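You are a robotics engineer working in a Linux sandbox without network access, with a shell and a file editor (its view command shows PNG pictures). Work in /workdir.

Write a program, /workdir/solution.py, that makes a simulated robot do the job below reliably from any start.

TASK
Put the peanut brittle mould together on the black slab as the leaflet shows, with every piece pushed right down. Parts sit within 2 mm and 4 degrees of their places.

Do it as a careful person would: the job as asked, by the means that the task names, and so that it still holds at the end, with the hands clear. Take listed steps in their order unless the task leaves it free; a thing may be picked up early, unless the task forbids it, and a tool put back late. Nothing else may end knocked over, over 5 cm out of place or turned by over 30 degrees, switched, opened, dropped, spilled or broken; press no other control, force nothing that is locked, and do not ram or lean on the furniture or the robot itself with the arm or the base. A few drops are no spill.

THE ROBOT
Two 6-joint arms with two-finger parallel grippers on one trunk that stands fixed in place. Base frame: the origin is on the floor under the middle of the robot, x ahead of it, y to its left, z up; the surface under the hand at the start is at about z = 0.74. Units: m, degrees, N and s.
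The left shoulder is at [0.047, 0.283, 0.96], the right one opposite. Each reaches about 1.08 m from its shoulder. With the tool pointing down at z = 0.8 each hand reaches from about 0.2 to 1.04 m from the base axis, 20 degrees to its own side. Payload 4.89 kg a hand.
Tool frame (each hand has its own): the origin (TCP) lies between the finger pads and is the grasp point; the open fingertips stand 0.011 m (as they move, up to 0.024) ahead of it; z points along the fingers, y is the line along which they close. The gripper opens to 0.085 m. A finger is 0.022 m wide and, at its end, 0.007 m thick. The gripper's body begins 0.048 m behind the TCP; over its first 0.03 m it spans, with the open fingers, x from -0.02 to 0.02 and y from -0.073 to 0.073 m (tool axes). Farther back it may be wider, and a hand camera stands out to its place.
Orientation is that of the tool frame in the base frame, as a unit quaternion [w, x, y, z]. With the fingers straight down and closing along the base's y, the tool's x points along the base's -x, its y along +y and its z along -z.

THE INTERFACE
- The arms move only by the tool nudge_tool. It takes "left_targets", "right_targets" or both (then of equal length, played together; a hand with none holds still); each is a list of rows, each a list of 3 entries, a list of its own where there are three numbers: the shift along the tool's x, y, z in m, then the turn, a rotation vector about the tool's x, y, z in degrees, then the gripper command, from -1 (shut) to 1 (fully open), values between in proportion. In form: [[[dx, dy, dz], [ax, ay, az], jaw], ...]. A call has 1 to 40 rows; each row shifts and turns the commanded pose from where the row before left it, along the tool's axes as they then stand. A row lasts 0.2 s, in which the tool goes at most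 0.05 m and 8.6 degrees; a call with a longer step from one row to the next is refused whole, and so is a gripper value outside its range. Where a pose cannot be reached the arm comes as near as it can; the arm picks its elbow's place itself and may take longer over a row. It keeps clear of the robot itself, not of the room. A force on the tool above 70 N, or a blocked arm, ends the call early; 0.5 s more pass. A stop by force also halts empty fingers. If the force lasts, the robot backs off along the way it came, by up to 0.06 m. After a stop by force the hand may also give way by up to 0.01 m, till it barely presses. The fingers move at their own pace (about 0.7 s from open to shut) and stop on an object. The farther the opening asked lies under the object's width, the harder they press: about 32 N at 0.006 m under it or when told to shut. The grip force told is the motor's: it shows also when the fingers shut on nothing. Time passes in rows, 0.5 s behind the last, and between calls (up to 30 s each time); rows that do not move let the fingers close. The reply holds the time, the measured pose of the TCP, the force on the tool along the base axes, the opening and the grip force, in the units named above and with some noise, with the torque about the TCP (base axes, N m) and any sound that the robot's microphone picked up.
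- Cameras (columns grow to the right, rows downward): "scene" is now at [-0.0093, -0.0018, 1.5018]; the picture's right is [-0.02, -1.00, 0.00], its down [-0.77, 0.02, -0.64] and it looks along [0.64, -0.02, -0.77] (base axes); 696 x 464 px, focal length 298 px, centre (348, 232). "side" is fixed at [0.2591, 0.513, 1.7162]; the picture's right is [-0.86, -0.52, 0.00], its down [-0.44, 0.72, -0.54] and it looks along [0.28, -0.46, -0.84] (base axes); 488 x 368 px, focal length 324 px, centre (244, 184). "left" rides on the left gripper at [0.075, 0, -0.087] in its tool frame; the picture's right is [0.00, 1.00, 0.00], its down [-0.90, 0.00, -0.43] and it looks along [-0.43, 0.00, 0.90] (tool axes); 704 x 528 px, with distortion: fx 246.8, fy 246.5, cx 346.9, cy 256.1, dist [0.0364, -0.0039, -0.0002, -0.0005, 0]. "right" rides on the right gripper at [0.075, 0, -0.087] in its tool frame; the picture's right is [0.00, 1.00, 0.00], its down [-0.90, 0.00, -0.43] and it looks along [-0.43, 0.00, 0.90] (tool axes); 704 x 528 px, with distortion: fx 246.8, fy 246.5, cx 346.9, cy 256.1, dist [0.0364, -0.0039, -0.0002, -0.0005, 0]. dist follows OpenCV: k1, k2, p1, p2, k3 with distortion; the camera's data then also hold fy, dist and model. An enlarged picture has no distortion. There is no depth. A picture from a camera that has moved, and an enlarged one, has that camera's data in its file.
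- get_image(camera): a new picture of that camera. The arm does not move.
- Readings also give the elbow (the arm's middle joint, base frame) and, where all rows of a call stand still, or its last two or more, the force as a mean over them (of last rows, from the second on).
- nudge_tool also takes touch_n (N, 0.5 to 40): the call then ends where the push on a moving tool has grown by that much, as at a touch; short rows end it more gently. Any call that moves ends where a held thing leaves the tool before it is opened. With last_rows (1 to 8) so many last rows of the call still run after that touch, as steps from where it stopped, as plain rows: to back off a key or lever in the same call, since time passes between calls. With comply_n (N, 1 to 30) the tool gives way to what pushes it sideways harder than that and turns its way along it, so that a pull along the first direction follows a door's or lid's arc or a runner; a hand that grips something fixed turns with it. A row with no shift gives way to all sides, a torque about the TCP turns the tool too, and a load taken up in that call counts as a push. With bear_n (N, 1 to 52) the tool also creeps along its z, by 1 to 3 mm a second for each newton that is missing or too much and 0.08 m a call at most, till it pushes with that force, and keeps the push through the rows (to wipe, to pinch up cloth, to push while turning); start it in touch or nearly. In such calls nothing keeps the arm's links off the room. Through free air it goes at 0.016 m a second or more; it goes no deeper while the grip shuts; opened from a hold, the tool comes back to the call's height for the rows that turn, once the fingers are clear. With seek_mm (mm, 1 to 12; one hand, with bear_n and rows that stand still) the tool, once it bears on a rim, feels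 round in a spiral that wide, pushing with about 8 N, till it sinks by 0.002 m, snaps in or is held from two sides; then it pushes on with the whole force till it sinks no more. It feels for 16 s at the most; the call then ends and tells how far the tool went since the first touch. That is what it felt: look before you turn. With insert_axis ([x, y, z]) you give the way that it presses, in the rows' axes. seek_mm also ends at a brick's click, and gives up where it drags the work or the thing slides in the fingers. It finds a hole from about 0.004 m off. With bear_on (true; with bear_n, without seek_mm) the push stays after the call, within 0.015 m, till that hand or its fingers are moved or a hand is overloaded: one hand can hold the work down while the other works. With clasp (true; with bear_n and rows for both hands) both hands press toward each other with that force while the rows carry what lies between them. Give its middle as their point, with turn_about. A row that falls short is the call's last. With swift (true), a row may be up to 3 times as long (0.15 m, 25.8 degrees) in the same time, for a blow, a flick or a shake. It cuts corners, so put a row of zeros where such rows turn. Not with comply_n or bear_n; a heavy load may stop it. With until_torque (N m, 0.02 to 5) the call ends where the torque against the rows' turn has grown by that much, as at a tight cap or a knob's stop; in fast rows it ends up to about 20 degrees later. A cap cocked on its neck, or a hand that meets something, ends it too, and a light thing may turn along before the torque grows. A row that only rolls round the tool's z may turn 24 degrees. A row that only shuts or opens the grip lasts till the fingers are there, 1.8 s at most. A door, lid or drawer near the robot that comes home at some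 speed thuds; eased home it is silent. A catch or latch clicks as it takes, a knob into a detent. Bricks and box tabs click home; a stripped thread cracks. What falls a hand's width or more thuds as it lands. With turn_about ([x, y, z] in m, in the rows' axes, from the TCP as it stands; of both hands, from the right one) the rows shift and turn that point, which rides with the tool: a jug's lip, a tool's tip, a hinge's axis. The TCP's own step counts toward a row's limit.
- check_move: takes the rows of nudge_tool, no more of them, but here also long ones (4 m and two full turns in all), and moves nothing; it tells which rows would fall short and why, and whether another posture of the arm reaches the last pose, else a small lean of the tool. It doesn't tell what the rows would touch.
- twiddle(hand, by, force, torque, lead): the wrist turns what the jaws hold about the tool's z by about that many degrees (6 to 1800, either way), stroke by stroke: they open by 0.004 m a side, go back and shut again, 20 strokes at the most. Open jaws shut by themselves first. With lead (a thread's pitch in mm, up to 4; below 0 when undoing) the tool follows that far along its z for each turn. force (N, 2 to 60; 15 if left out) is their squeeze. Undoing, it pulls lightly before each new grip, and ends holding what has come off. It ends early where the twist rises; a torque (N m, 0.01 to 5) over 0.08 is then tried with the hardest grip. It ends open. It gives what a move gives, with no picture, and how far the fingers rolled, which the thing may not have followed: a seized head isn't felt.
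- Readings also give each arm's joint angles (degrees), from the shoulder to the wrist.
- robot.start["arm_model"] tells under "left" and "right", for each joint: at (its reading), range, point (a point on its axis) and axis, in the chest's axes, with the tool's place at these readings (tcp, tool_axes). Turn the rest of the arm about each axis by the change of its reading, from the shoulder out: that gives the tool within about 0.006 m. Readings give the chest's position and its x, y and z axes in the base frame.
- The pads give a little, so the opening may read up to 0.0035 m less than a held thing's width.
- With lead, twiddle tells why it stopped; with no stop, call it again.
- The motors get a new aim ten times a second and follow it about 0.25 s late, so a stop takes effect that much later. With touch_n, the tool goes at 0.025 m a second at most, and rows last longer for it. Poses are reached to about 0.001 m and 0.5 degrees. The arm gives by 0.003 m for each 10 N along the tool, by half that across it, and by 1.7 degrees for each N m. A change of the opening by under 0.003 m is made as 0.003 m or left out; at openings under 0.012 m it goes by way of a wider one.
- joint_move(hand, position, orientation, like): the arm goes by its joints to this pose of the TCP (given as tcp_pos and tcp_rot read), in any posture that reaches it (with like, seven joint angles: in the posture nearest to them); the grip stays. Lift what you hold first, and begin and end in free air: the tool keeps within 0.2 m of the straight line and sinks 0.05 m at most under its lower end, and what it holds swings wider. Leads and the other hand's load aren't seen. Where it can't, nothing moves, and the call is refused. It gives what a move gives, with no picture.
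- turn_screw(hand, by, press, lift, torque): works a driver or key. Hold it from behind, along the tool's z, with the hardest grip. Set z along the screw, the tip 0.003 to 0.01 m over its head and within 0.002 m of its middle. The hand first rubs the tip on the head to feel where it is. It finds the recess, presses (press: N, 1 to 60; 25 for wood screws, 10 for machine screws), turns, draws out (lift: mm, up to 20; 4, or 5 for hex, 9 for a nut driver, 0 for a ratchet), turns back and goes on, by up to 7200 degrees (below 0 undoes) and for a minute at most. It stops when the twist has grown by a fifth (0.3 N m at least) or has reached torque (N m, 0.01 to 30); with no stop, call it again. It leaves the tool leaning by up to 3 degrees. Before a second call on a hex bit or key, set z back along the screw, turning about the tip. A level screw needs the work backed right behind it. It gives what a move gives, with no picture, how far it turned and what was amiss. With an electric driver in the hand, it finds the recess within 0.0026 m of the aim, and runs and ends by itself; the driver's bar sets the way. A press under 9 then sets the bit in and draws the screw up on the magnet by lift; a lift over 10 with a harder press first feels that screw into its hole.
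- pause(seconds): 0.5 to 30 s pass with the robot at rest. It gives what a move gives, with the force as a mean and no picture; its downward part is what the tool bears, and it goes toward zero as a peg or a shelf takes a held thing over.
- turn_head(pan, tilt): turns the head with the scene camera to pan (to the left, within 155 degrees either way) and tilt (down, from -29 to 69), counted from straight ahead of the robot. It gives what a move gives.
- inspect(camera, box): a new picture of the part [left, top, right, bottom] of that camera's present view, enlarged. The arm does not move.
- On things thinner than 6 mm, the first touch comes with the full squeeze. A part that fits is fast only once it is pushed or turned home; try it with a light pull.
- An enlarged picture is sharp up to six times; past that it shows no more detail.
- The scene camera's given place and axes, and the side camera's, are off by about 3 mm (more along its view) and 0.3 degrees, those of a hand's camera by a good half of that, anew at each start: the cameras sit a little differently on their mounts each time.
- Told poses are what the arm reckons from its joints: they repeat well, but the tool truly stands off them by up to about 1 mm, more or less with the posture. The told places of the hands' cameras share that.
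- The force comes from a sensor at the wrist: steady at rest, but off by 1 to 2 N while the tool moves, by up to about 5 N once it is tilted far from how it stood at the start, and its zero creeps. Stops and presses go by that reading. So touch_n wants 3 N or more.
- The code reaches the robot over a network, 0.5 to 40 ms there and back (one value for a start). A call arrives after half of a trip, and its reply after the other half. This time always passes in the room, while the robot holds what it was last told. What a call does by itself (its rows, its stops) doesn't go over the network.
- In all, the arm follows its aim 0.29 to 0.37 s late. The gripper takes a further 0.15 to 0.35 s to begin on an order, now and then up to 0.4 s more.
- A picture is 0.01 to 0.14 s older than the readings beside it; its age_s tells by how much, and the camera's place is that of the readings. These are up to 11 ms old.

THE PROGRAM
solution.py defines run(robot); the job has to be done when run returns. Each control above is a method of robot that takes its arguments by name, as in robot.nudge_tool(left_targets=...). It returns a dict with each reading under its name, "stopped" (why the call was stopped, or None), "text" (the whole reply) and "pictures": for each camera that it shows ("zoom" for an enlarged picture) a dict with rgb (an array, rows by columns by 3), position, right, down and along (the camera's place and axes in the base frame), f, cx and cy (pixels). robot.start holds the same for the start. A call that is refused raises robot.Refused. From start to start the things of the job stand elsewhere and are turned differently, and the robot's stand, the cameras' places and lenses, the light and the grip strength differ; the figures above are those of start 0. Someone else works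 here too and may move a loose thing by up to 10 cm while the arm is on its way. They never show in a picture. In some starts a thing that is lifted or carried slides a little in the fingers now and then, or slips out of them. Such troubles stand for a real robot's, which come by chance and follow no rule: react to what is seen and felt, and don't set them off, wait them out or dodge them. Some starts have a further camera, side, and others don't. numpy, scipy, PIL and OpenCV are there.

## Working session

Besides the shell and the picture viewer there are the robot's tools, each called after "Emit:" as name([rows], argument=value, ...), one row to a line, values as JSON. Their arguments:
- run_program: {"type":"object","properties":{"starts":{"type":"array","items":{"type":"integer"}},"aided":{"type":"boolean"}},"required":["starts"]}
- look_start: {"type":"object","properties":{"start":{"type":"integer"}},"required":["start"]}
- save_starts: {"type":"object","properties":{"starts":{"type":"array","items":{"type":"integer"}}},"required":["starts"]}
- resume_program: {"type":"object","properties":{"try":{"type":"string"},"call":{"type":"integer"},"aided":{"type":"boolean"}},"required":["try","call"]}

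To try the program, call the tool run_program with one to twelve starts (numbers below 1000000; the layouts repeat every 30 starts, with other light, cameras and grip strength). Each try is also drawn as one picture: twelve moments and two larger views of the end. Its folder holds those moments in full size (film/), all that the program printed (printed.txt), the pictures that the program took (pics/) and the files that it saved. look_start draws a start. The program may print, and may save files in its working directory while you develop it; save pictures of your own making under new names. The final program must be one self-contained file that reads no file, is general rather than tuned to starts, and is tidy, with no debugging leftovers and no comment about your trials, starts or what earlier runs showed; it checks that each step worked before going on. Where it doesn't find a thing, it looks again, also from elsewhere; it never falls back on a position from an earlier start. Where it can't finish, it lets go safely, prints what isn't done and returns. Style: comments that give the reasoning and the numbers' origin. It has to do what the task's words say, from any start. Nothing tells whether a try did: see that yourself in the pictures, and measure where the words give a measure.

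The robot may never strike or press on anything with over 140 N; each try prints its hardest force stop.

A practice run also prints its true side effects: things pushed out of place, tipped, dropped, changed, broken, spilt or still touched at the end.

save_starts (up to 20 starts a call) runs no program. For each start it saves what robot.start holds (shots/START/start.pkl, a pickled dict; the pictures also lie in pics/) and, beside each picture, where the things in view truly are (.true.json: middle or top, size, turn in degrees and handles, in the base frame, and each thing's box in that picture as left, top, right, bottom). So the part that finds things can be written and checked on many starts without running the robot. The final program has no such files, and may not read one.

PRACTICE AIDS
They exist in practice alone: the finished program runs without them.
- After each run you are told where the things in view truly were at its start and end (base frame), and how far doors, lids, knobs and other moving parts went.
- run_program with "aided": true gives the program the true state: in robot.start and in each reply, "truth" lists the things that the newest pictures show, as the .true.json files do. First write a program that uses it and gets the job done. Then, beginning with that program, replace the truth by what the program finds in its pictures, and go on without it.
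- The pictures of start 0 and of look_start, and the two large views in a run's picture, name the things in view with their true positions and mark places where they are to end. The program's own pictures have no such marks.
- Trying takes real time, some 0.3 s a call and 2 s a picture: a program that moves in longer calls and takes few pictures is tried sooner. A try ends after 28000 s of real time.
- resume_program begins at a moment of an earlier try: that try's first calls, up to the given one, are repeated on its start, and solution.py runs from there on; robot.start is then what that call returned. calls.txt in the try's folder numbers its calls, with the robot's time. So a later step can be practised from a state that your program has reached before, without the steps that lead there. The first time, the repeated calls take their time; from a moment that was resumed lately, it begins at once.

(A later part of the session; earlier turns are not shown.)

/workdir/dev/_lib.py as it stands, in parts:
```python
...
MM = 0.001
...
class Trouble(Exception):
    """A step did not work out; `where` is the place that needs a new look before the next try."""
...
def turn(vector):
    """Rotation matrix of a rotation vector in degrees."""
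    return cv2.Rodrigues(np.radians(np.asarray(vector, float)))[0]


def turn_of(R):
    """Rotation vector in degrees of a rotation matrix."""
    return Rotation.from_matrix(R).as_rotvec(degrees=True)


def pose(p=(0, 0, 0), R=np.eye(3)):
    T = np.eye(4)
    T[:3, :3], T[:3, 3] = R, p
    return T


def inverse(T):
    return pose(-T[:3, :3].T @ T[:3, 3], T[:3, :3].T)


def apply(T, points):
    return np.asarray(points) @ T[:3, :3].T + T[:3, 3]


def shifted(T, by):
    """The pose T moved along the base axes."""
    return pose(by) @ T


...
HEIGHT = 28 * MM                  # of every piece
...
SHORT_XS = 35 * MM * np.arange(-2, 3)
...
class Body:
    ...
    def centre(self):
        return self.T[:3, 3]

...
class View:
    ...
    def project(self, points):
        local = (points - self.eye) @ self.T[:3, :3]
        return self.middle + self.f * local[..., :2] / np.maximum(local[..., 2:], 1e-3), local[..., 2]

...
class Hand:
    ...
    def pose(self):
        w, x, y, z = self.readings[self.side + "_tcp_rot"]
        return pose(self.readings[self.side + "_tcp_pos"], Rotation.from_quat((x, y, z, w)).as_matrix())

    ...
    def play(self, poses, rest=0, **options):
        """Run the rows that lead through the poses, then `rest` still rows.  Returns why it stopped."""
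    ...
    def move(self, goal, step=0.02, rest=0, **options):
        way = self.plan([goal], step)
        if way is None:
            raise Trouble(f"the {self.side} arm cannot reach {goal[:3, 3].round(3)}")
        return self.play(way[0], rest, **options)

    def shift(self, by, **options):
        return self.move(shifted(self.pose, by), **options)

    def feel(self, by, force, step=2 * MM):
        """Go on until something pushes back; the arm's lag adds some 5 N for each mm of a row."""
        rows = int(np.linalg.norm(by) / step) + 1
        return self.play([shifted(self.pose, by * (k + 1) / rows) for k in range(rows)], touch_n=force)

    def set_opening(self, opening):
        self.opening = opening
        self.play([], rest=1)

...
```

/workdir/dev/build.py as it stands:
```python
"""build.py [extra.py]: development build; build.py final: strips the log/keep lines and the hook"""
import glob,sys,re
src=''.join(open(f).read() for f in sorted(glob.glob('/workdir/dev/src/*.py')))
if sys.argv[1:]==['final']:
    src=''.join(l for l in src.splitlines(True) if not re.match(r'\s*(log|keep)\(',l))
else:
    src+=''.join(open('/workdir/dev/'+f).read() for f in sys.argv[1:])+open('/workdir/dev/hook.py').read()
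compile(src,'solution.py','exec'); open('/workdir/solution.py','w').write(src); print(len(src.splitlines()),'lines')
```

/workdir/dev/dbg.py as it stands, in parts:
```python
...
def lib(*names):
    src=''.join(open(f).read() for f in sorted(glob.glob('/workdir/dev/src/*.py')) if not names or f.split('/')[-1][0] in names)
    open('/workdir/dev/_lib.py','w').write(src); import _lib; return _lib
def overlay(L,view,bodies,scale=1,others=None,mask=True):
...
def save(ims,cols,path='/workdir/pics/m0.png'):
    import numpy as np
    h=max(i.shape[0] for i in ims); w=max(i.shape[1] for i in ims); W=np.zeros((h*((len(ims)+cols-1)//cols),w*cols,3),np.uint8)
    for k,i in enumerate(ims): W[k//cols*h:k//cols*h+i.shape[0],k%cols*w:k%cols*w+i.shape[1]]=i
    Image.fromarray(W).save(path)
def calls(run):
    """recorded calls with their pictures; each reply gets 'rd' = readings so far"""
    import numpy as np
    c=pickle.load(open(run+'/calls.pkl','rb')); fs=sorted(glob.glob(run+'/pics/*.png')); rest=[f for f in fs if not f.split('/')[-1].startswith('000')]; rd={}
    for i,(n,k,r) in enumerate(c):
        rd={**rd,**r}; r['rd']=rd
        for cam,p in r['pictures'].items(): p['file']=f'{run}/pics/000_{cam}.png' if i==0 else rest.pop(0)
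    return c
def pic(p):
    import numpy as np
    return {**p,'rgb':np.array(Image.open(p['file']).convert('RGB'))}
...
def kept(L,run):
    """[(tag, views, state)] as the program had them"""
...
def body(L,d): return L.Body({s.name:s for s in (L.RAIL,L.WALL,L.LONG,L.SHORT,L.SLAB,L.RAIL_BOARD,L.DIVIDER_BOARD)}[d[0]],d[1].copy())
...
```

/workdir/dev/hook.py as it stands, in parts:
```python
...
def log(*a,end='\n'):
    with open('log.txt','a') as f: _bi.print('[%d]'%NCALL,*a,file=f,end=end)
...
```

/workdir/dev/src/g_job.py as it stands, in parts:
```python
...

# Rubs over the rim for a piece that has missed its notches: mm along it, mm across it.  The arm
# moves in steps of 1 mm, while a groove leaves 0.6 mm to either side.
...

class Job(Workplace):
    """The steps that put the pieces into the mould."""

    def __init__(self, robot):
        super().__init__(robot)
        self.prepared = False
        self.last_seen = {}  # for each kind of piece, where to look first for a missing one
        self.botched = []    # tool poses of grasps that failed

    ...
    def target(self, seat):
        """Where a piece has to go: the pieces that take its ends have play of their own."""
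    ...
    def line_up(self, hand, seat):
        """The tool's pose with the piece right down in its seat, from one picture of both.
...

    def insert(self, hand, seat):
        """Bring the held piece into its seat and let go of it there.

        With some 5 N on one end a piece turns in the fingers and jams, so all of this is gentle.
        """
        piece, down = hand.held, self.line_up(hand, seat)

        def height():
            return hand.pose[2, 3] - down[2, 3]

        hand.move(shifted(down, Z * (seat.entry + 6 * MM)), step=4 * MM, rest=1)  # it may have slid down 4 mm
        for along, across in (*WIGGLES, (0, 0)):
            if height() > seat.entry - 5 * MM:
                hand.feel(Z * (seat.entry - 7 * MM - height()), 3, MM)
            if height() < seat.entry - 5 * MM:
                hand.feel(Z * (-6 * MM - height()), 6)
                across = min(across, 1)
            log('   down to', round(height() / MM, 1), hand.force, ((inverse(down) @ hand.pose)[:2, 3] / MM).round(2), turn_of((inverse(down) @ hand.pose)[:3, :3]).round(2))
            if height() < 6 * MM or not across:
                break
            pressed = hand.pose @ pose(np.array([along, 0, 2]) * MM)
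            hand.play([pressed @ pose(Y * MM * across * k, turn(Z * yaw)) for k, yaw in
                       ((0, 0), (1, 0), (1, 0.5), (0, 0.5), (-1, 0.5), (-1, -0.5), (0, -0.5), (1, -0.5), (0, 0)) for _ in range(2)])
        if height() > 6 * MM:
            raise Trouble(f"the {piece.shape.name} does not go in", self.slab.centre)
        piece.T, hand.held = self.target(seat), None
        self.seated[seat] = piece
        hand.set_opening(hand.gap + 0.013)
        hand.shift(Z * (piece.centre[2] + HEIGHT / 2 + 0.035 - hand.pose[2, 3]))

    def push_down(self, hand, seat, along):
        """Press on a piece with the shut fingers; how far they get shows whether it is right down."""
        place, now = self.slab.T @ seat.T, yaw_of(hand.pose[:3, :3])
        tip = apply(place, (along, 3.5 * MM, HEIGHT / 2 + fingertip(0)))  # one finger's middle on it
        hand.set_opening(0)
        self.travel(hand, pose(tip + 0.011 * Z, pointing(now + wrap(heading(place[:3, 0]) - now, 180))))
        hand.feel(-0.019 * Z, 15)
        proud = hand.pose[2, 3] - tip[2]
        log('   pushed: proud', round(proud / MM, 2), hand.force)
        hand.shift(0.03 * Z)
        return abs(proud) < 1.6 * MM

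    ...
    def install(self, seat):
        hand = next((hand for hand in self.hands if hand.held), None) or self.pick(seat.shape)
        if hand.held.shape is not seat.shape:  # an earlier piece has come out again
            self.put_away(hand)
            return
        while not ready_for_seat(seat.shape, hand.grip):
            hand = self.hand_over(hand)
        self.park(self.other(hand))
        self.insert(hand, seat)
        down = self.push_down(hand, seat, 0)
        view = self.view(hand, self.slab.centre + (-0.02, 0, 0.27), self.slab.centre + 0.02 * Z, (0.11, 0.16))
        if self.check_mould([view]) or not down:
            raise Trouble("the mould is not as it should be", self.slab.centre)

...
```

```bash
cd /workdir; python3 - <<'E'
import re
p='dev/src/g_job.py'; s=open(p).read()
a=s.index('# Rubs over the rim'); b=s.index('class Job')
s=s[:a]+'''# Tries at pushing a piece home: the force in N, then the rub that follows if it stays up, in mm
# along and across it.  The arm moves in steps of 1 mm, while a groove leaves 0.6 mm to either side.
PUSHES = ((11, 0, 1), (11, 0, 2), (14, 1.5, 1), (14, -3, 1), (18, 1.5, 2), (22, 0, 0))


'''+s[b:]
a=s.index('    def insert('); b=s.index('    def push_down(')
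s=s[:a]+'''    def insert(self, hand, seat):
        """Bring the held piece into its seat and let go of it there.

        The fits are snug: a piece that is partly in would take its neighbours along if pulled out.
        """
        piece, down = hand.held, self.line_up(hand, seat)

        def height():
            return hand.pose[2, 3] - down[2, 3]

        hand.move(shifted(down, Z * (seat.entry + 6 * MM)), step=4 * MM, rest=1)  # it may have slid down 4 mm
        for force, along, across in PUSHES:
            hand.feel(Z * (-5 * MM - height()), force, 1.5 * MM)
            log('   down to', round(height() / MM, 1), hand.force, ((inverse(down) @ hand.pose)[:2, 3] / MM).round(2), turn_of((inverse(down) @ hand.pose)[:3, :3]).round(2), hand.readings[hand.side + '_torque'])
            if height() < 4 * MM or not across:
                break
            pressed = hand.pose @ pose(np.array([along, 0, 2]) * MM)
            hand.play([pressed @ pose(Y * MM * across * k, turn(Z * yaw)) for k, yaw in
                       ((0, 0), (1, 0), (1, 0.5), (0, 0.5), (-1, 0.5), (-1, -0.5), (0, -0.5), (1, -0.5), (0, 0)) for _ in range(2)])
        if height() > seat.entry - 3 * MM:
            raise Trouble(f"the {piece.shape.name} does not go in", self.slab.centre)
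        piece.T, hand.held = self.target(seat), None
        self.seated[seat] = piece
        hand.set_opening(hand.gap + 0.013)
        hand.shift(Z * max(piece.centre[2] + HEIGHT / 2 + 0.035 - hand.pose[2, 3], 0.03))

'''+s[b:]
s=s.replace('''        down = self.push_down(hand, seat, 0)
''','''        down = all([self.push_down(hand, seat, side * (seat.shape.half[0] - 0.025)) for side in (-1, 1)])
''')
open(p,'w').write(s)
E
python3 dev/build.py
```

```text
1644 lines
```

Emit:
run_program(starts=[0])

```text
start 0: the program ran to its end; ended at 1033 s after 489 calls; force stops 0; side effects: none; picture: runs/016_start0/film.png
truly, at the start (base frame, m): stone slab middle [0.603, 0.045, 0.759], turned -88.0 degrees; grooved rail middle [0.663, 0.458, 0.76], turned -18.0 degrees; grooved rail middle [0.651, 0.349, 0.764], turned 179.0 degrees; long divider middle [0.649, 0.301, 0.764], turned -1.0 degrees; long divider middle [0.648, 0.257, 0.764], turned -1.0 degrees; end wall middle [0.637, -0.372, 0.764], turned -8.0 degrees; end wall middle [0.588, -0.479, 0.759], turned 44.0 degrees; short divider middle [0.664, -0.177, 0.764], turned -8.0 degrees; short divider middle [0.659, -0.216, 0.764], turned -8.0 degrees; short divider middle [0.653, -0.255, 0.764], turned -8.0 degrees; short divider middle [0.648, -0.293, 0.764], turned -8.0 degrees; short divider middle [0.642, -0.332, 0.764], turned -8.0 degrees; divider board middle [0.647, -0.296, 0.75], turned -98.0 degrees; rail board middle [0.65, 0.331, 0.75], turned -91.0 degrees; leaflet middle [0.918, 0.047, 0.873], turned -89.0 degrees
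truly, at the end (base frame, m): stone slab middle [0.61, -0.163, 0.759], turned -97.0 degrees; grooved rail middle [0.538, -0.154, 0.773], turned 83.0 degrees; grooved rail middle [0.687, -0.171, 0.782], turned -95.0 degrees; long divider middle [0.649, 0.301, 0.764], turned -1.0 degrees; long divider middle [0.392, -0.268, 0.741], turned 83.0 degrees; end wall middle [0.623, -0.055, 0.772], turned -7.0 degrees; end wall middle [0.598, -0.277, 0.772], turned -13.0 degrees; short divider middle [0.651, -0.339, 0.764], turned -6.0 degrees; short divider middle [0.648, -0.378, 0.764], turned -6.0 degrees; short divider middle [0.644, -0.417, 0.764], turned -6.0 degrees; short divider middle [0.64, -0.456, 0.764], turned -6.0 degrees; short divider middle [0.636, -0.495, 0.764], turned -6.0 degrees; napkin middle [0.406, -0.679, 0.755], its own corners [[0.432, -0.654, 0.74], [0.476, -0.714, 0.759], [0.418, -0.81, 0.741], [0.295, -0.589, 0.741]], 38% lying open; red tray middle [0.425, -0.92, 0.76], turned -90.0 degrees; rail board middle [0.65, 0.331, 0.75], turned -91.0 degrees; divider board middle [0.64, -0.458, 0.75], turned -96.0 degrees
Not done, since no rail can be seen.  Not in the mould: rail, rail, end wall, long divider, long divider, short divider, short divider, short divider, short divider, short divider
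```

```bash
cd /workdir; sed -n 22,200p runs/016_start0/log.txt | cut -c1-190
```

```text
[27]    measure [27] rail          [651.5 348.7 763.3] yaw  178.53 pitch -0.30 roll -179.23 moved [0.3 0.1 0.2] [0.71 0.62 0.95]
[30]    shut 0.0199 [-0.3  0.  -0.4] [-0.0002 -0.0002  0.0188]
[32]       STOP t 67.2 stopped in row 9 (left hand): the held thing left the tool; the commanded pose is now the measured one
[32] TROUBLE a rail slipped out of the fingers
[40]    gone long divider  [649.7 256.4 762.1] yaw   -1.58 pitch  0.03 roll   0.04 2.5
[40]    found rail          [665.  212.7 784.2] yaw   32.11 pitch  5.48 roll   6.55 12.3
[40] choose left rail          [665.  212.7 784.2] yaw   32.11 pitch  5.48 roll   6.55 cost 2.2 hold [ 0.  0. 19.] [ 0.  0. -1.] 0.036
[42]    measure [42] rail          [664.4 213.1 784.9] yaw   32.12 pitch  5.36 roll   6.42 moved [-0.2  0.7  0.6] [0.77 0.57 0.95]
[44]    measure [44] rail          [664.1 213.2 784.6] yaw   32.10 pitch  5.49 roll   6.38 moved [-0.3  0.2 -0.3] [0.74 0.6  0.94]
[47]    shut 0.0199 [-0.3  1.1  0.6] [-0.      0.0012  0.0187]
[50]    line up: arm [-0.3   0.67 -2.01] [-0.02 -0.05  0.02] met 0.93
[50]       in hand [-0.49 -0.08 -0.22] [-0.   -0.05 -0.12] [0.84 0.67]
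[52]    down to 1.4 [-0.3 -0.1 -0.3] [0.31 0.01] [ 0.03 -0.18 -0.01] [0.05, -0.11, -0.04]
[57]    pushed: proud -0.43 [-4.6  2.6 13.3]
[61]    pushed: proud -0.43 [-1.6  0.3  1.5]
[64] mould [0.9 0.9] r(0.6 0.3|0.76)
[64] choose left rail          [664.6 457.4 759.7] yaw  -18.15 pitch  2.53 roll 174.81 cost 24.6 hold [  0.   0. -19.] [0. 0. 1.] 0.036
[66]    measure [66] rail          [664.3 458.1 759.8] yaw  -18.10 pitch  2.38 roll 174.76 moved [-0.6 -0.5 -0.2] [0.71 0.55 0.95]
[68]    measure [68] rail          [663.9 458.3 759.7] yaw  -18.10 pitch  2.47 roll 174.72 moved [-0.4 -0.1  0.1] [0.72 0.54 0.95]
[71]    shut 0.0199 [-0.9 -0.6  0.4] [ 0.     -0.0002  0.0192]
[74]    line up: arm [-1.07 -0.41  0.2 ] [-0.01  0.04  0.04] met 0.95
[74]       in hand [ 1.48 -0.59 -0.06] [ 0.   -0.   -0.03] [0.82 0.73]
[76]    down to -0.7 [-0.6  0.1 -0.3] [0.5  0.62] [-0.11 -0.29 -0.15] [0.04, -0.07, 0.02]
[81]    pushed: proud -0.28 [-1.2  0.5 -0.1]
[85]    pushed: proud -0.3 [-0.6  0.5 -0.2]
[88] mould [0.9  0.87] r(0.6 0.5|0.76) r(0.3 0.2|0.79)
[88] choose right end wall      [ 636.7 -372.9  764.5] yaw   -7.96 pitch  0.18 roll  -0.39 cost 24.6 hold [ 0.  0. 19.] [ 0.  0. -1.] 0.026
[91]    measure [91] end wall      [ 636.9 -372.6  763.2] yaw   -7.98 pitch  0.64 roll  -0.43 moved [ 0.1  0.3 -1.3] [0.65 0.56 0.95]
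[93]    measure [93] end wall      [ 636.9 -372.3  763.2] yaw   -7.94 pitch  0.48 roll  -0.41 moved [-0.1  0.3  0.1] [0.68 0.48 0.95]
[96]    shut 0.0101 [0.4 0.3 0.3] [-0.0003 -0.0003  0.0177]
[99]    line up: arm [-0.72 -0.65  0.22] [-0.04  0.05  0.08] met 0.69
[99]       in hand [-0.24 -0.35  0.73] [0.   0.09 0.04] [0.78 0.55]
[101]    down to 24.1 [0.7 0.1 0.4] [-0.23 -0.21] [-0.15 -0.32 -0.04] [-0.04, 0.1, 0.02]
[103]    down to 13.4 [ 0.6 -0.3  1.1] [-0.32 -0.21] [-0.27 -0.09 -0.04] [0.0, 0.02, -0.05]
[105]    down to 12.8 [ 0.  -0.5  0.8] [-0.51 -0.51] [-0.04  0.15 -0.27] [0.04, 0.03, -0.06]
[107]    down to 11.3 [ 0.1  0.1 -1.5] [-0.11 -0.4 ] [-0.15 -0.32 -0.27] [0.02, -0.14, -0.03]
[109]    down to 9.3 [-3.5 -1.9  0. ] [-0.52 -0.21] [-0.16  0.14 -0.27] [0.03, 0.0, -0.09]
[111]    down to -1.1 [-3.1 -2.8 10.9] [-0.51 -0.2 ] [-0.04  0.15 -0.15] [-0.04, -0.01, -0.02]
[116]    pushed: proud 0.08 [1.  0.3 1.2]
[120]    pushed: proud -0.4 [-3.5 -2.2 14.3]
[123] mould [0.84 0.84] r(1.1 0.8|0.69) r(0.6 0.7|0.68) e(0.8 0.1|0.72)
[123] choose right end wall      [ 588.1 -479.9  759.1] yaw   44.39 pitch  4.52 roll   2.34 cost 25.7 hold [ 0.  0. 19.] [ 0.  0. -1.] 0.026
[125]    measure [125] end wall      [ 588.  -479.7  758.5] yaw   44.24 pitch  5.09 roll   2.36 moved [ 0.1  0.2 -0.7] [0.77 0.53 0.95]
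[127]    measure [127] end wall      [ 587.7 -479.3  758.3] yaw   44.29 pitch  4.85 roll   2.35 moved [ 0.1  0.5 -0.2] [0.78 0.49 0.95]
[130]    shut 0.0101 [ 0.5 -0.3  0.5] [0.0004 0.001  0.0198]
[133]    line up: arm [ 0.24 -0.01 -0.68] [-0.06  0.18  0.12] met 0.63
[133]       in hand [-0.12 -0.16 -2.  ] [-0.   -0.1  -0.08] [0.74 0.5 ]
[135]    down to 21.5 [0.6 0.6 1. ] [0.64 0.38] [-0.17  0.1   0.18] [-0.01, 0.12, 0.02]
[137]    down to 1.4 [0.2 0.9 0.9] [0.54 0.4 ] [-0.17 -0.01 -0.05] [-0.07, -0.06, 0.01]
[142]    pushed: proud -0.11 [0.  0.2 1.1]
[146]    pushed: proud -0.17 [0.  0.5 2. ]
[149] mould [0.85 0.85] r(1.0 0.9|0.68) r(0.8 1.0|0.76) e(0.7 0.3|0.70) e(0.8 0.1|0.75)
[156]    found long divider  [649.6 255.8 763.9] yaw  178.47 pitch -0.12 roll  -1.56 10.6
[156] choose left long divider  [649.6 255.8 763.9] yaw  178.47 pitch -0.12 roll  -1.56 cost 22.5 hold [ 0.  0. 19.] [ 0.  0. -1.] 0.019
[158]    measure [158] long divider  [648.9 256.2 763.2] yaw  178.44 pitch -1.37 roll  -1.83 moved [ 0.7 -0.3 -0.7] [0.74 0.48 0.95]
[160]    measure [160] long divider  [648.3 256.3 763. ] yaw  178.43 pitch -1.23 roll  -1.87 moved [ 0.6 -0.1 -0.2] [0.81 0.52 0.95]
[163]    shut 0.0029 [ 0.1  0.8 -0.3] [-0.0001  0.      0.0182]
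[164]       STOP t 331.4 stopped in row 8 (left hand): the held thing left the tool; the commanded pose is now the measured one
[164] TROUBLE a long divider slipped out of the fingers
[172]    found long divider  [650.  256.  763.3] yaw  178.44 pitch -0.01 roll  -0.01 8.4
[172] choose left long divider  [650.  256.  763.3] yaw  178.44 pitch -0.01 roll  -0.01 cost 22.7 hold [10.  0. 19.] [ 0.  0. -1.] 0.019
[174]    measure [174] long divider  [648.9 256.2 763.3] yaw  178.44 pitch -0.75 roll   0.06 moved [ 1.1 -0.2  0. ] [0.73 0.5  0.95]
[176]    measure [176] long divider  [648.7 256.4 763.2] yaw  178.42 pitch -0.76 roll   0.12 moved [ 0.3 -0.2 -0.1] [0.74 0.48 0.95]
[179]    shut 0.0031 [-0.4  0.5 -0.6] [-0.0104 -0.0002  0.0196]
[182]    line up: arm [ 0.   -1.21 -0.85] [-0.12  0.09 -0.05] met 0.7
[182]       in hand [-3.65  0.75  0.53] [-0.    0.04 -0.05] [0.74 0.37]
[184]    down to 14.8 [-1.7  0.6  0.4] [-1.33  0.38] [-0.16 -0.3  -0.22] [-0.2, -0.04, -0.07]
[186]    down to 14.6 [-1.6  0.1  0.9] [-1.33  0.38] [-0.16 -0.3  -0.22] [-0.08, -0.06, -0.08]
[188]    down to 14.6 [-1.7  0.2  0.9] [-1.43  0.37] [-0.16 -0.14 -0.22] [-0.04, -0.09, -0.08]
[190]    down to 14.6 [-1.4 -3.4  0.1] [-1.12  0.29] [-0.48 -0.31  0.1 ] [0.0, -0.04, -0.03]
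[192]    down to 7.3 [-1.4  0.6 -0.7] [-2.37  0.34] [-0.24 -0.22 -0.06] [-0.14, -0.08, -0.06]
[194]    down to 3.7 [-5.4 -1.5 21.1] [-2.25  0.55] [-0.4  -0.23 -0.06] [-0.24, 0.13, -0.04]
[199]    pushed: proud 3.05 [-4.4 -0.5  1.4]
[203]    pushed: proud -0.92 [ 0.3 17.9 11.5]
[206] mould [0.58 0.  ] r(0.7 1.0|0.42) r(1.0 1.0|0.43) e(0.6 0.3|0.00) e(1.0 0.2|0.03) l(4.4 0.1|0.14)
[206] TROUBLE the mould is not as it should be
[211] slab slab          [608.9 -57.5 749. ] yaw  -92.51 pitch -0.00 roll  -0.00 [0.85 0.63]
[218]    gone short divider [ 664.5 -176.1  765.7] yaw  -11.14 pitch  0.95 roll   0.43 0.0
[218]    found short divider [ 662.  -229.7  765.3] yaw  177.39 pitch  0.18 roll   0.49 6.6
[218]    found short divider [ 660.4 -268.3  765.8] yaw  177.26 pitch  0.37 roll   0.61 5.8
[218] mould [0.84 0.76] r(0.7 1.8|0.66) r(0.8 2.0|0.70) e(0.5 3.1|0.66) e(0.9 2.6|0.57) l(12.7 14.2|0.25)
[221]    pushed: proud 0.2 [-0.7 -0.3  2.4]
[225]    pushed: proud 0.26 [0.3 0.2 1.2]
[229]    pushed: proud 0.01 [ 0.2 -0.1  2. ]
[233]    pushed: proud -0.35 [-3.7 -1.8 14.3]
[237]    pushed: proud -0.33 [ 0.  -0.1  1. ]
[241]    pushed: proud -0.38 [0.1 0.7 1.5]
[249]    found long divider  [626.  -39.9 780.8] yaw  -96.17 pitch -2.98 roll  -3.28 7.3
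[249] choose left long divider  [626.  -39.9 780.8] yaw  -96.17 pitch -2.98 roll  -3.28 cost 0.9 hold [ 0.  0. 19.] [ 0.  0. -1.] 0.019
[251]    measure [251] long divider  [624.7 -39.5 781.4] yaw  -96.14 pitch -2.87 roll  -3.07 moved [-0.3 -1.3  0.5] [0.73 0.5  0.95]
[253]    measure [253] long divider  [624.4 -40.6 781.4] yaw  -96.13 pitch -2.94 roll  -3.19 moved [ 1.2 -0.2  0. ] [0.8  0.49 0.95]
[256]    shut 0.0031 [ 0.7  0.2 -0.1] [0.     0.0008 0.0184]
[259]    line up: arm [-0.95  0.1   0.45] [-0.08  0.08  0.12] met 0.55
[259]       in hand [-3.98 -0.3   0.08] [ 0.   -0.01 -0.06] [0.72 0.52]
[261]    down to 13.6 [ 0.2 -4.2 -0.6] [ 2.24 -1.1 ] [-0.07  0.3   0.16] [-0.18, 0.04, 0.06]
[263]    down to 13.6 [-1.  -3.6 -0.4] [ 1.84 -1.08] [-0.15  0.06  0.16] [-0.24, -0.13, 0.06]
[265]    down to 13.3 [-0.2 -4.2 -0.9] [ 1.74 -1.18] [-0.23  0.31 -0.16] [-0.1, -0.1, 0.0]
[267]    down to 13.2 [-0.2 -1.2 -0.2] [ 1.84 -1.08] [-0.15  0.06  0.08] [0.0, -0.1, 0.06]
[269]    down to 12.9 [-0.3 -3.4  0.4] [ 1.14 -1.05] [0.01 0.06 0.32] [-0.14, -0.12, 0.09]
[271]    down to 3.1 [-2.2  0.7 20.5] [ 1.26 -0.87] [ 0.17 -0.11  0.16] [-0.07, 0.07, 0.06]
[276]    pushed: proud 2.44 [-2.9 -1.3 -0.1]
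[280]    pushed: proud -0.19 [ 2.3 17.1 11.9]
[283] mould [0.59 0.  ] r(0.6 1.8|0.42) r(0.5 0.2|0.38) e(0.1 0.0|0.00) e(0.5 0.0|0.02) l(1.8 0.0|0.10)
[283] TROUBLE the mould is not as it should be
[288] slab slab          [ 583.3 -155.9  749. ] yaw  -95.04 pitch -0.00 roll  -0.00 [0.27 0.58]
[295]    gone short divider [ 650.2 -290.6  762.3] yaw  -10.93 pitch  1.75 roll   0.97 0.0
[295]    gone short divider [ 660.6 -216.1  764.1] yaw   -8.11 pitch  0.20 roll   1.57 0.0
[295]    gone short divider [ 662.9 -233.6  764.7] yaw  175.77 pitch  0.31 roll   0.36 0.0
[295]    gone short divider [ 659.3 -269.4  765. ] yaw  176.90 pitch  0.47 roll   0.62 0.0
[295]    found short divider [ 649.6 -370.6  765.9] yaw   -5.30 pitch  0.01 roll  -3.09 5.4
[295] mould [0.15 0.56] r(4.5 4.9|0.24) r(4.4 10.8|0.16) e(1.2 3.1|0.49) e(1.4 4.0|0.52) l(1.8 1.5|0.00)
[298]    pushed: proud 0.62 [-0.8  0.1  1. ]
[302]    pushed: proud -0.03 [0.1 0.  1.5]
[306]    pushed: proud 0.54 [0.7 0.1 1.6]
[310]    pushed: proud -0.51 [-0.7  0.2  1.9]
[318]    found long divider  [ 654.  -143.8  775.6] yaw  -97.27 pitch -8.31 roll -90.16 6.2
[318]    found long divider  [651.2 305.8 763. ] yaw   -1.29 pitch -0.23 roll  22.73 3.9
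[318]    found rail          [ 682.7 -165.5  772.1] yaw   84.75 pitch  0.06 roll  -0.96 3.5
[324] choose right rail          [ 682.7 -165.5  772.1] yaw   84.75 pitch  0.06 roll  -0.96 cost 2.5 hold [-46.   0.  23.] [ 0.  0. -1.] 0.036
[327]    measure [327] rail          [ 681.1 -165.7  772.3] yaw   84.73 pitch -0.67 roll  -1.10 moved [-0.3  1.6  0.3] [0.6  0.53 0.95]
[329]    measure [329] rail          [ 680.9 -165.6  772.2] yaw   84.75 pitch -0.65 roll  -1.15 moved [-0.   0.2 -0.2] [0.62 0.48 0.9 ]
[332]    shut 0.0199 [-0.7  0.3  0.1] [-0.0461 -0.0003  0.023 ]
[335]    line up: arm [-1.53  0.39 -0.27] [ 0.02  0.06 -0.05] met 0.43
[335]       in hand [ 0.29 -0.44 -1.22] [ 0.   -0.01 -0.22] [0.71 0.54]
[337]    down to 28.5 [0.  0.5 0.7] [-0.15 -0.63] [0.14 0.07 0.13] [-0.05, -0.05, 0.03]
[339]    down to 28.4 [0.4 0.  0.6] [-0.16 -0.73] [0.23 0.14 0.3 ] [0.01, -0.01, 0.02]
[341]    down to 28.1 [-0.1  0.1  1.4] [-0.16  0.37] [0.31 0.22 0.3 ] [0.04, -0.06, -0.02]
[343]    down to 27.9 [0.5 0.7 1.3] [ 1.27 -0.46] [0.23 0.14 0.13] [-0.02, -0.01, 0.0]
[345]    down to 27.2 [ 0.1  0.4 -0.1] [-1.02 -0.25] [0.15 0.23 0.3 ] [0.05, -0.02, -0.03]
[347]    down to 11.5 [0.4 0.5 1. ] [-0.08 -0.96] [0.23 0.14 0.13] [0.06, -0.02, 0.02]
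[351]       STOP t 715.7 stopped in row 2 (right hand): the held thing left the tool; the commanded pose is now the measured one
[351] TROUBLE the right arm did not get there: stopped in row 2 (right hand): the held thing left the tool; the commanded pose is now the measured one
[379] board divider board [ 655.2 -310.2  745. ] yaw  -95.20 pitch  0.00 roll   0.00 [0.37 0.26]
[379]    gone long divider  [ 655.2 -146.8  774.2] yaw  -94.96 pitch -7.58 roll -90.02 0.0
[379]    found rail          [ 653.1 -217.6  800.1] yaw  -98.05 pitch -0.64 roll -179.36 11.1
[379] choose right rail          [ 653.1 -217.6  800.1] yaw  -98.05 pitch -0.64 roll -179.36 cost 1.5 hold [  0.   0. -19.] [0. 0. 1.] 0.036
[381]    measure [381] rail          [ 653.3 -217.7  800. ] yaw  -98.15 pitch -0.56 roll -179.34 moved [ 0.2 -0.2  0.2] [0.69 0.49 0.95]
[383]    measure [383] rail          [ 652.9 -217.2  799.9] yaw  -98.17 pitch -0.48 roll -179.32 moved [-0.5  0.4  0. ] [0.7  0.47 0.95]
[386]    shut 0.0199 [ 0.  -0.2  0.5] [-0.0008  0.0004  0.0193]
[389]    line up: arm [0.08 1.26 0.15] [ 0.05 -0.    0.01] met 0.25
[389]       in hand [ 0.99  0.65 -0.61] [-0.    0.11  0.09] [0.75 0.56]
[389] TROUBLE the rail or its seat does not show as it should
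[393]    set down [ 0.  -0.  -2.1]
[397] slab slab          [ 610.1 -158.3  749. ] yaw  -95.26 pitch  0.00 roll  -0.00 [0.88 0.73]
[403] mould [0.92 0.64] e(0.4 1.5|0.76) e(1.1 -0.0|0.23) r(1.5 0.8|0.14)
[406]    line up: arm [-1.23  0.85 -1.75] [-0.01  0.01  0.04] met 0.62
[406]       in hand [ 0.04 -0.12  2.56] [-0.    0.04  0.11] [0.75 0.53]
[408]    down to 20.8 [-0.3 -0.2  1. ] [-0.44 -0.81] [ 0.02  0.36 -0.29] [0.05, -0.06, 0.04]
[410]    down to 20.4 [ 0.  -0.4  1. ] [-0.44 -0.81] [ 0.01  0.04 -0.45] [0.05, -0.06, 0.01]
[412]    down to 19.3 [-0.1  0.   1.4] [-0.31 -0.52] [ 0.16 -0.13 -0.45] [-0.02, -0.01, 0.03]
[414]    down to 18.4 [0.2 3.1 0.6] [ 0.04 -1.06] [-0.08 -0.04 -0.45] [0.13, -0.08, 0.01]
[416]    down to 9.8 [-1.2  0.8 -1.1] [-1.36 -0.84] [-0.07  0.12 -0.36] [0.0, 0.0, -0.01]
[418]    down to 7.1 [3.  3.1 1. ] [-1.06 -1.98] [ 0.47 -0.47 -0.77] [0.08, -0.08, 0.04]
[423]    pushed: proud 17.98 [-0.6  5.9  1.6]
[427]    pushed: proud 1.58 [-0.3  0.   0.5]
[430] mould [0.7  0.71] e(0.6 1.6|0.65) r(6.5 0.2|0.15)
[430] TROUBLE the mould is not as it should be
[434] slab slab          [ 610.8 -164.1  749. ] yaw  -96.70 pitch  0.00 roll   0.00 [0.78 0.68]
[440]    found end wall      [ 598.3 -277.5  772.4] yaw  -12.75 pitch -0.46 roll  -0.48 8.4
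[440]    found short divider [ 651.5 -343.   764.7] yaw  174.36 pitch  0.10 roll  13.46 5.9
[440]    found short divider [ 648.3 -378.6  764.4] yaw   -5.71 pitch -0.21 roll  -0.42 4.9
[440] mould [0.85 0.64] e(0.7 1.8|0.65) r(9.4 21.2|0.66)
[447] board divider board [ 655.4 -317.   745. ] yaw  -95.62 pitch  0.00 roll   0.00 [0.39 0.28]
[447]    gone short divider [ 637.2 -329.4  773.5] yaw   -9.01 pitch  0.00 roll   0.50 0.0
[447]    gone rail          [ 689.1 -171.3  782.2] yaw   85.41 pitch -4.26 roll  -0.22 0.0
[447]    found short divider [ 645.4 -418.5  763.2] yaw   -5.78 pitch  0.00 roll  -0.45 8.8
[454] board divider board [ 655.  -308.6  745. ] yaw  -95.44 pitch -0.00 roll  -0.00 [0.28 0.23]
[454]    found short divider [ 644.3 -416.9  765.7] yaw   -5.71 pitch -0.24 roll  -0.44 5.2
[454]    found short divider [ 648.2 -378.3  765.3] yaw   -5.61 pitch -0.10 roll  -0.50 4.8
[461]    found long divider  [ 393.2 -269.6  740.1] yaw   83.15 pitch  0.44 roll -89.82 8.1
[461]    found long divider  [ 507.9 -147.   760.9] yaw   83.43 pitch -0.09 roll -13.89 7.9
[461]    found long divider  [ 508.4 -131.9  780.7] yaw   83.42 pitch -0.20 roll -11.41 6.1
[482]    gone short divider [ 650.4 -373.   768.1] yaw   -4.17 pitch  1.16 roll  -3.00 0.0
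[482]    found short divider [ 636.5 -492.2  764.1] yaw  174.41 pitch -0.28 roll -12.69 4.1
[488] TROUBLE no rail can be seen
[489] real 1700 cpu 146 sim 1032.5
```

View /workdir/runs/016_start0/film.png

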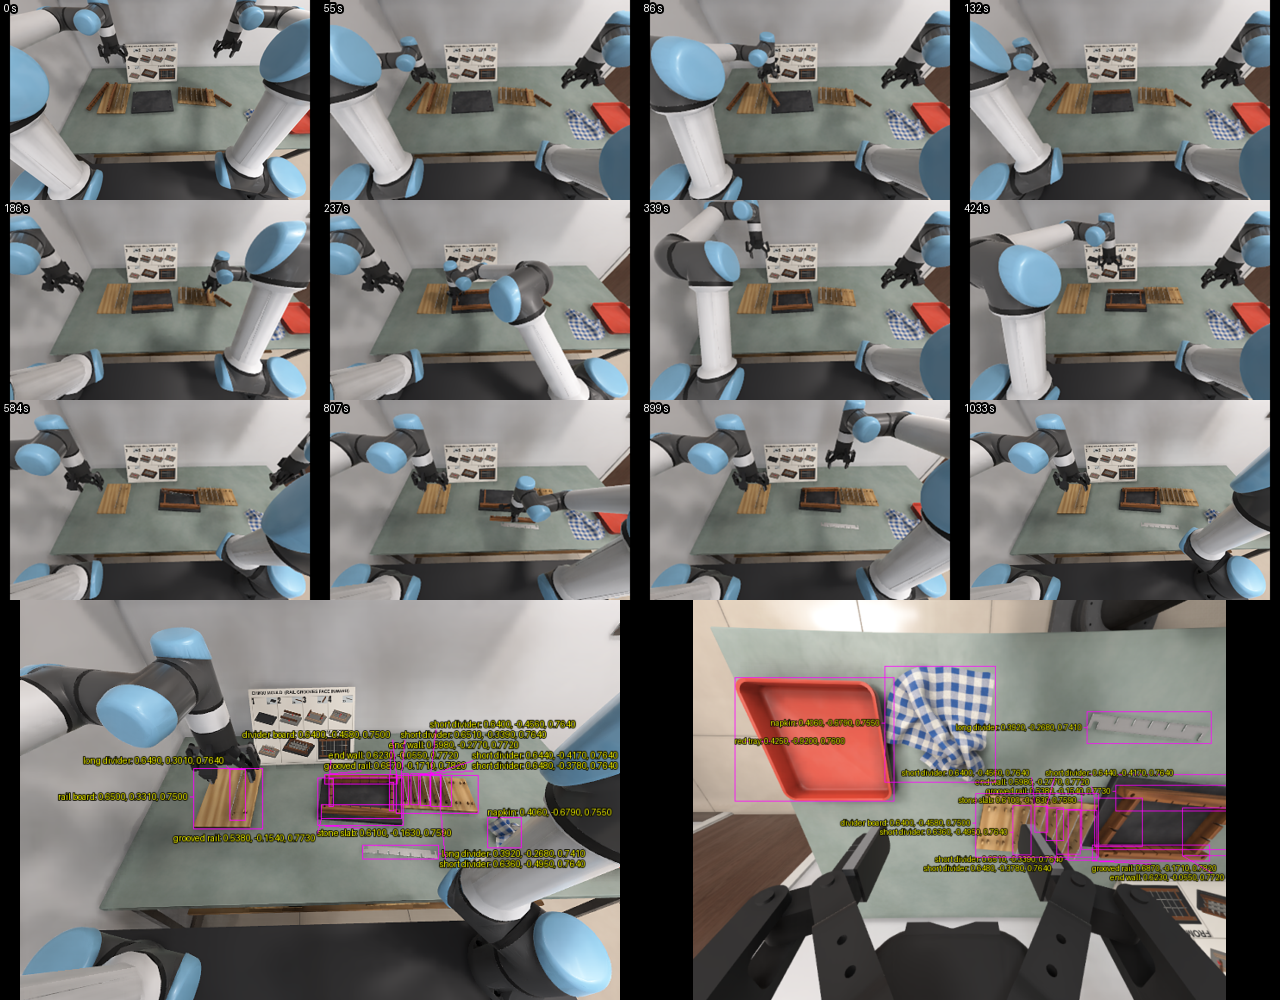

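```bash
cd /workdir/dev; cat > t11.py <<'E'
from dbg import *; L=lib(); from _lib import *
run='/workdir/runs/'+sys.argv[1]; want=[int(a) for a in sys.argv[2:]]
ims=[]
for tag,make,st,call in kept(L,run):
    if call in want:
        v=make()[0]; h=[h for h in st['hands'].values() if h['held']][0]
        p=body(L,h['held']); p.T=h['pose']@h['grip']
        raw=v.rgb.clip(0,255).astype(np.uint8)
        ims+=[raw,overlay(L,v,[p],1)]
        print(tag,call,v.size,v.f,h['grip'].round(4))
save(ims,2)
E
python3 t11.py 016_start0 182 259
```

```text
line_up 182 [704 525] 380.2 [[-1.     -0.     -0.0048 -0.0104]
 [-0.      1.      0.      0.    ]
 [ 0.0048  0.     -1.      0.0196]
 [ 0.      0.      0.      1.    ]]
line_up 259 [704 525] 380.2 [[ 1.      0.      0.0075  0.    ]
 [ 0.     -1.      0.     -0.    ]
 [ 0.0075 -0.     -1.      0.0184]
 [ 0.      0.      0.      1.    ]]
```

View /workdir/pics/m0.png

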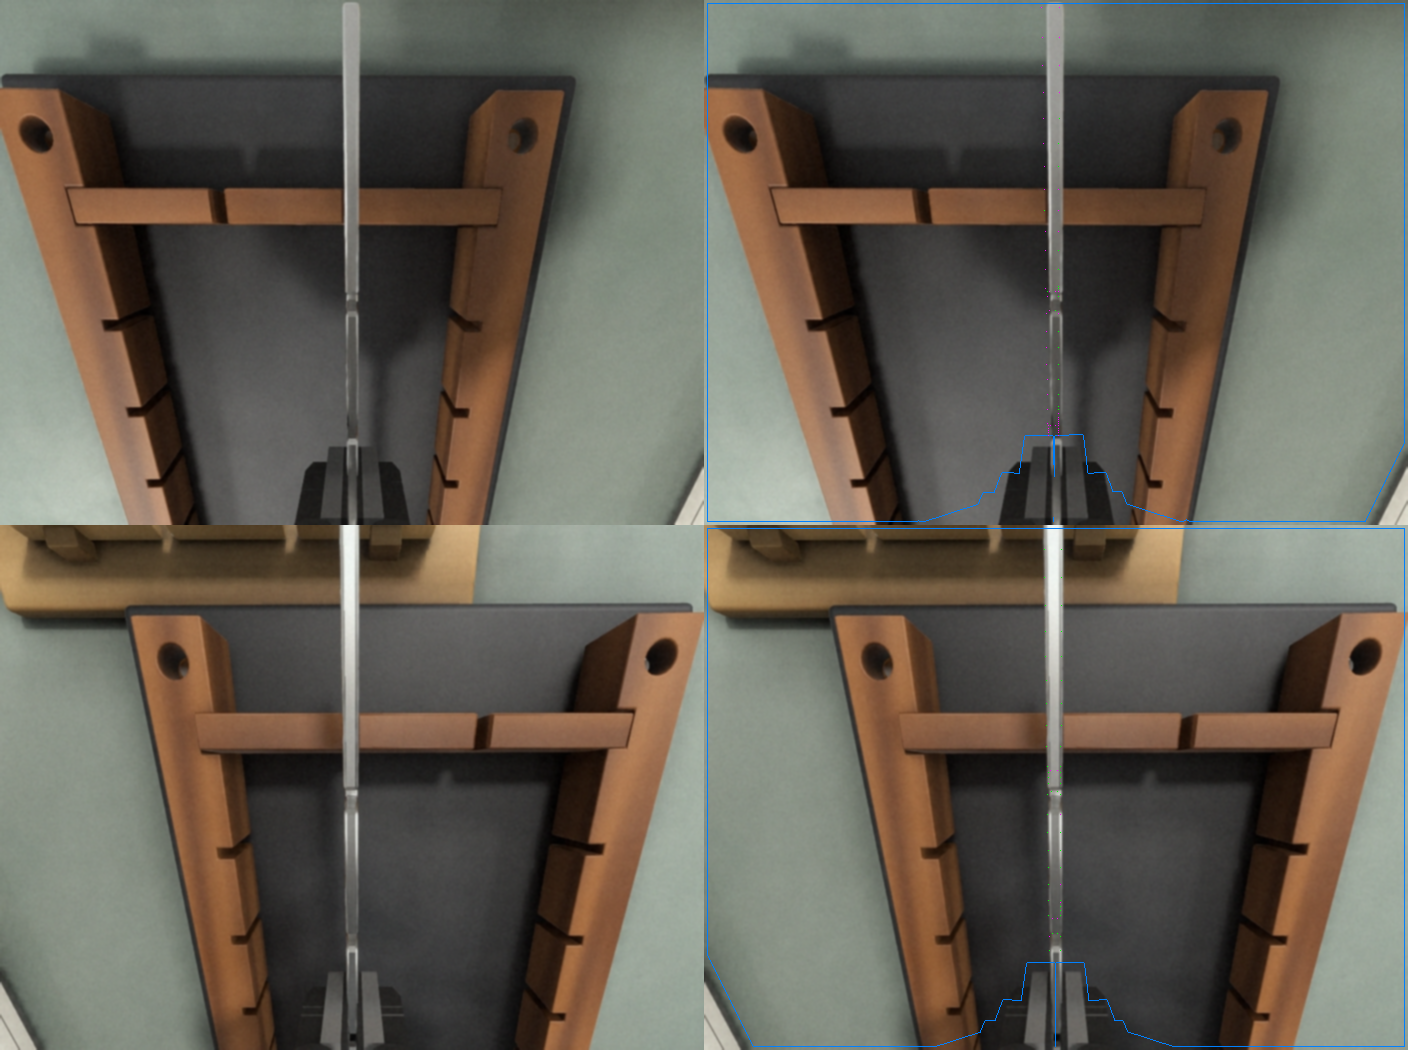

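```bash
cd /workdir/dev; cat > t12.py <<'E'
from dbg import *; L=lib(); from _lib import *
run='/workdir/runs/'+sys.argv[1]; want=[int(a) for a in sys.argv[2:]]
ims=[]
C=calls(run)
for tag,make,st,call in kept(L,run):
    if call in want:
        v=make()[0]; h=[h for h in st['hands'].values() if h['held']][0]
        p=body(L,h['held']); p.T=h['pose']@h['grip']
        raw=pic(next(iter(C[call][2]['pictures'].values())))['rgb']
        S=5; x0,y0=320,225
        im=cv2.resize(raw[y0:y0+230,x0:x0+64],None,fx=S,fy=S,interpolation=cv2.INTER_CUBIC); im2=im.copy()
        for x in SHORT_XS:
            for d,c in ((-2.1,(255,0,0)),(2.1,(255,0,0))):
                uv=(v.project(apply(p.T,[[x+d*MM,-3*MM,0.014],[x+d*MM,3*MM,0.014]]))[0]+.5-(x0,y0))*S
                cv2.line(im2,*[tuple(map(int,q)) for q in uv],c,1)
        ims+=[im,im2]
save(ims,4)
E
python3 t12.py 016_start0 182 259; ls ../pics | head -50; ls ../runs/016_start0/pics | wc -l
```

```text
a.png
all0.png
all1.png
b.png
m0.png
m1.png
236
```

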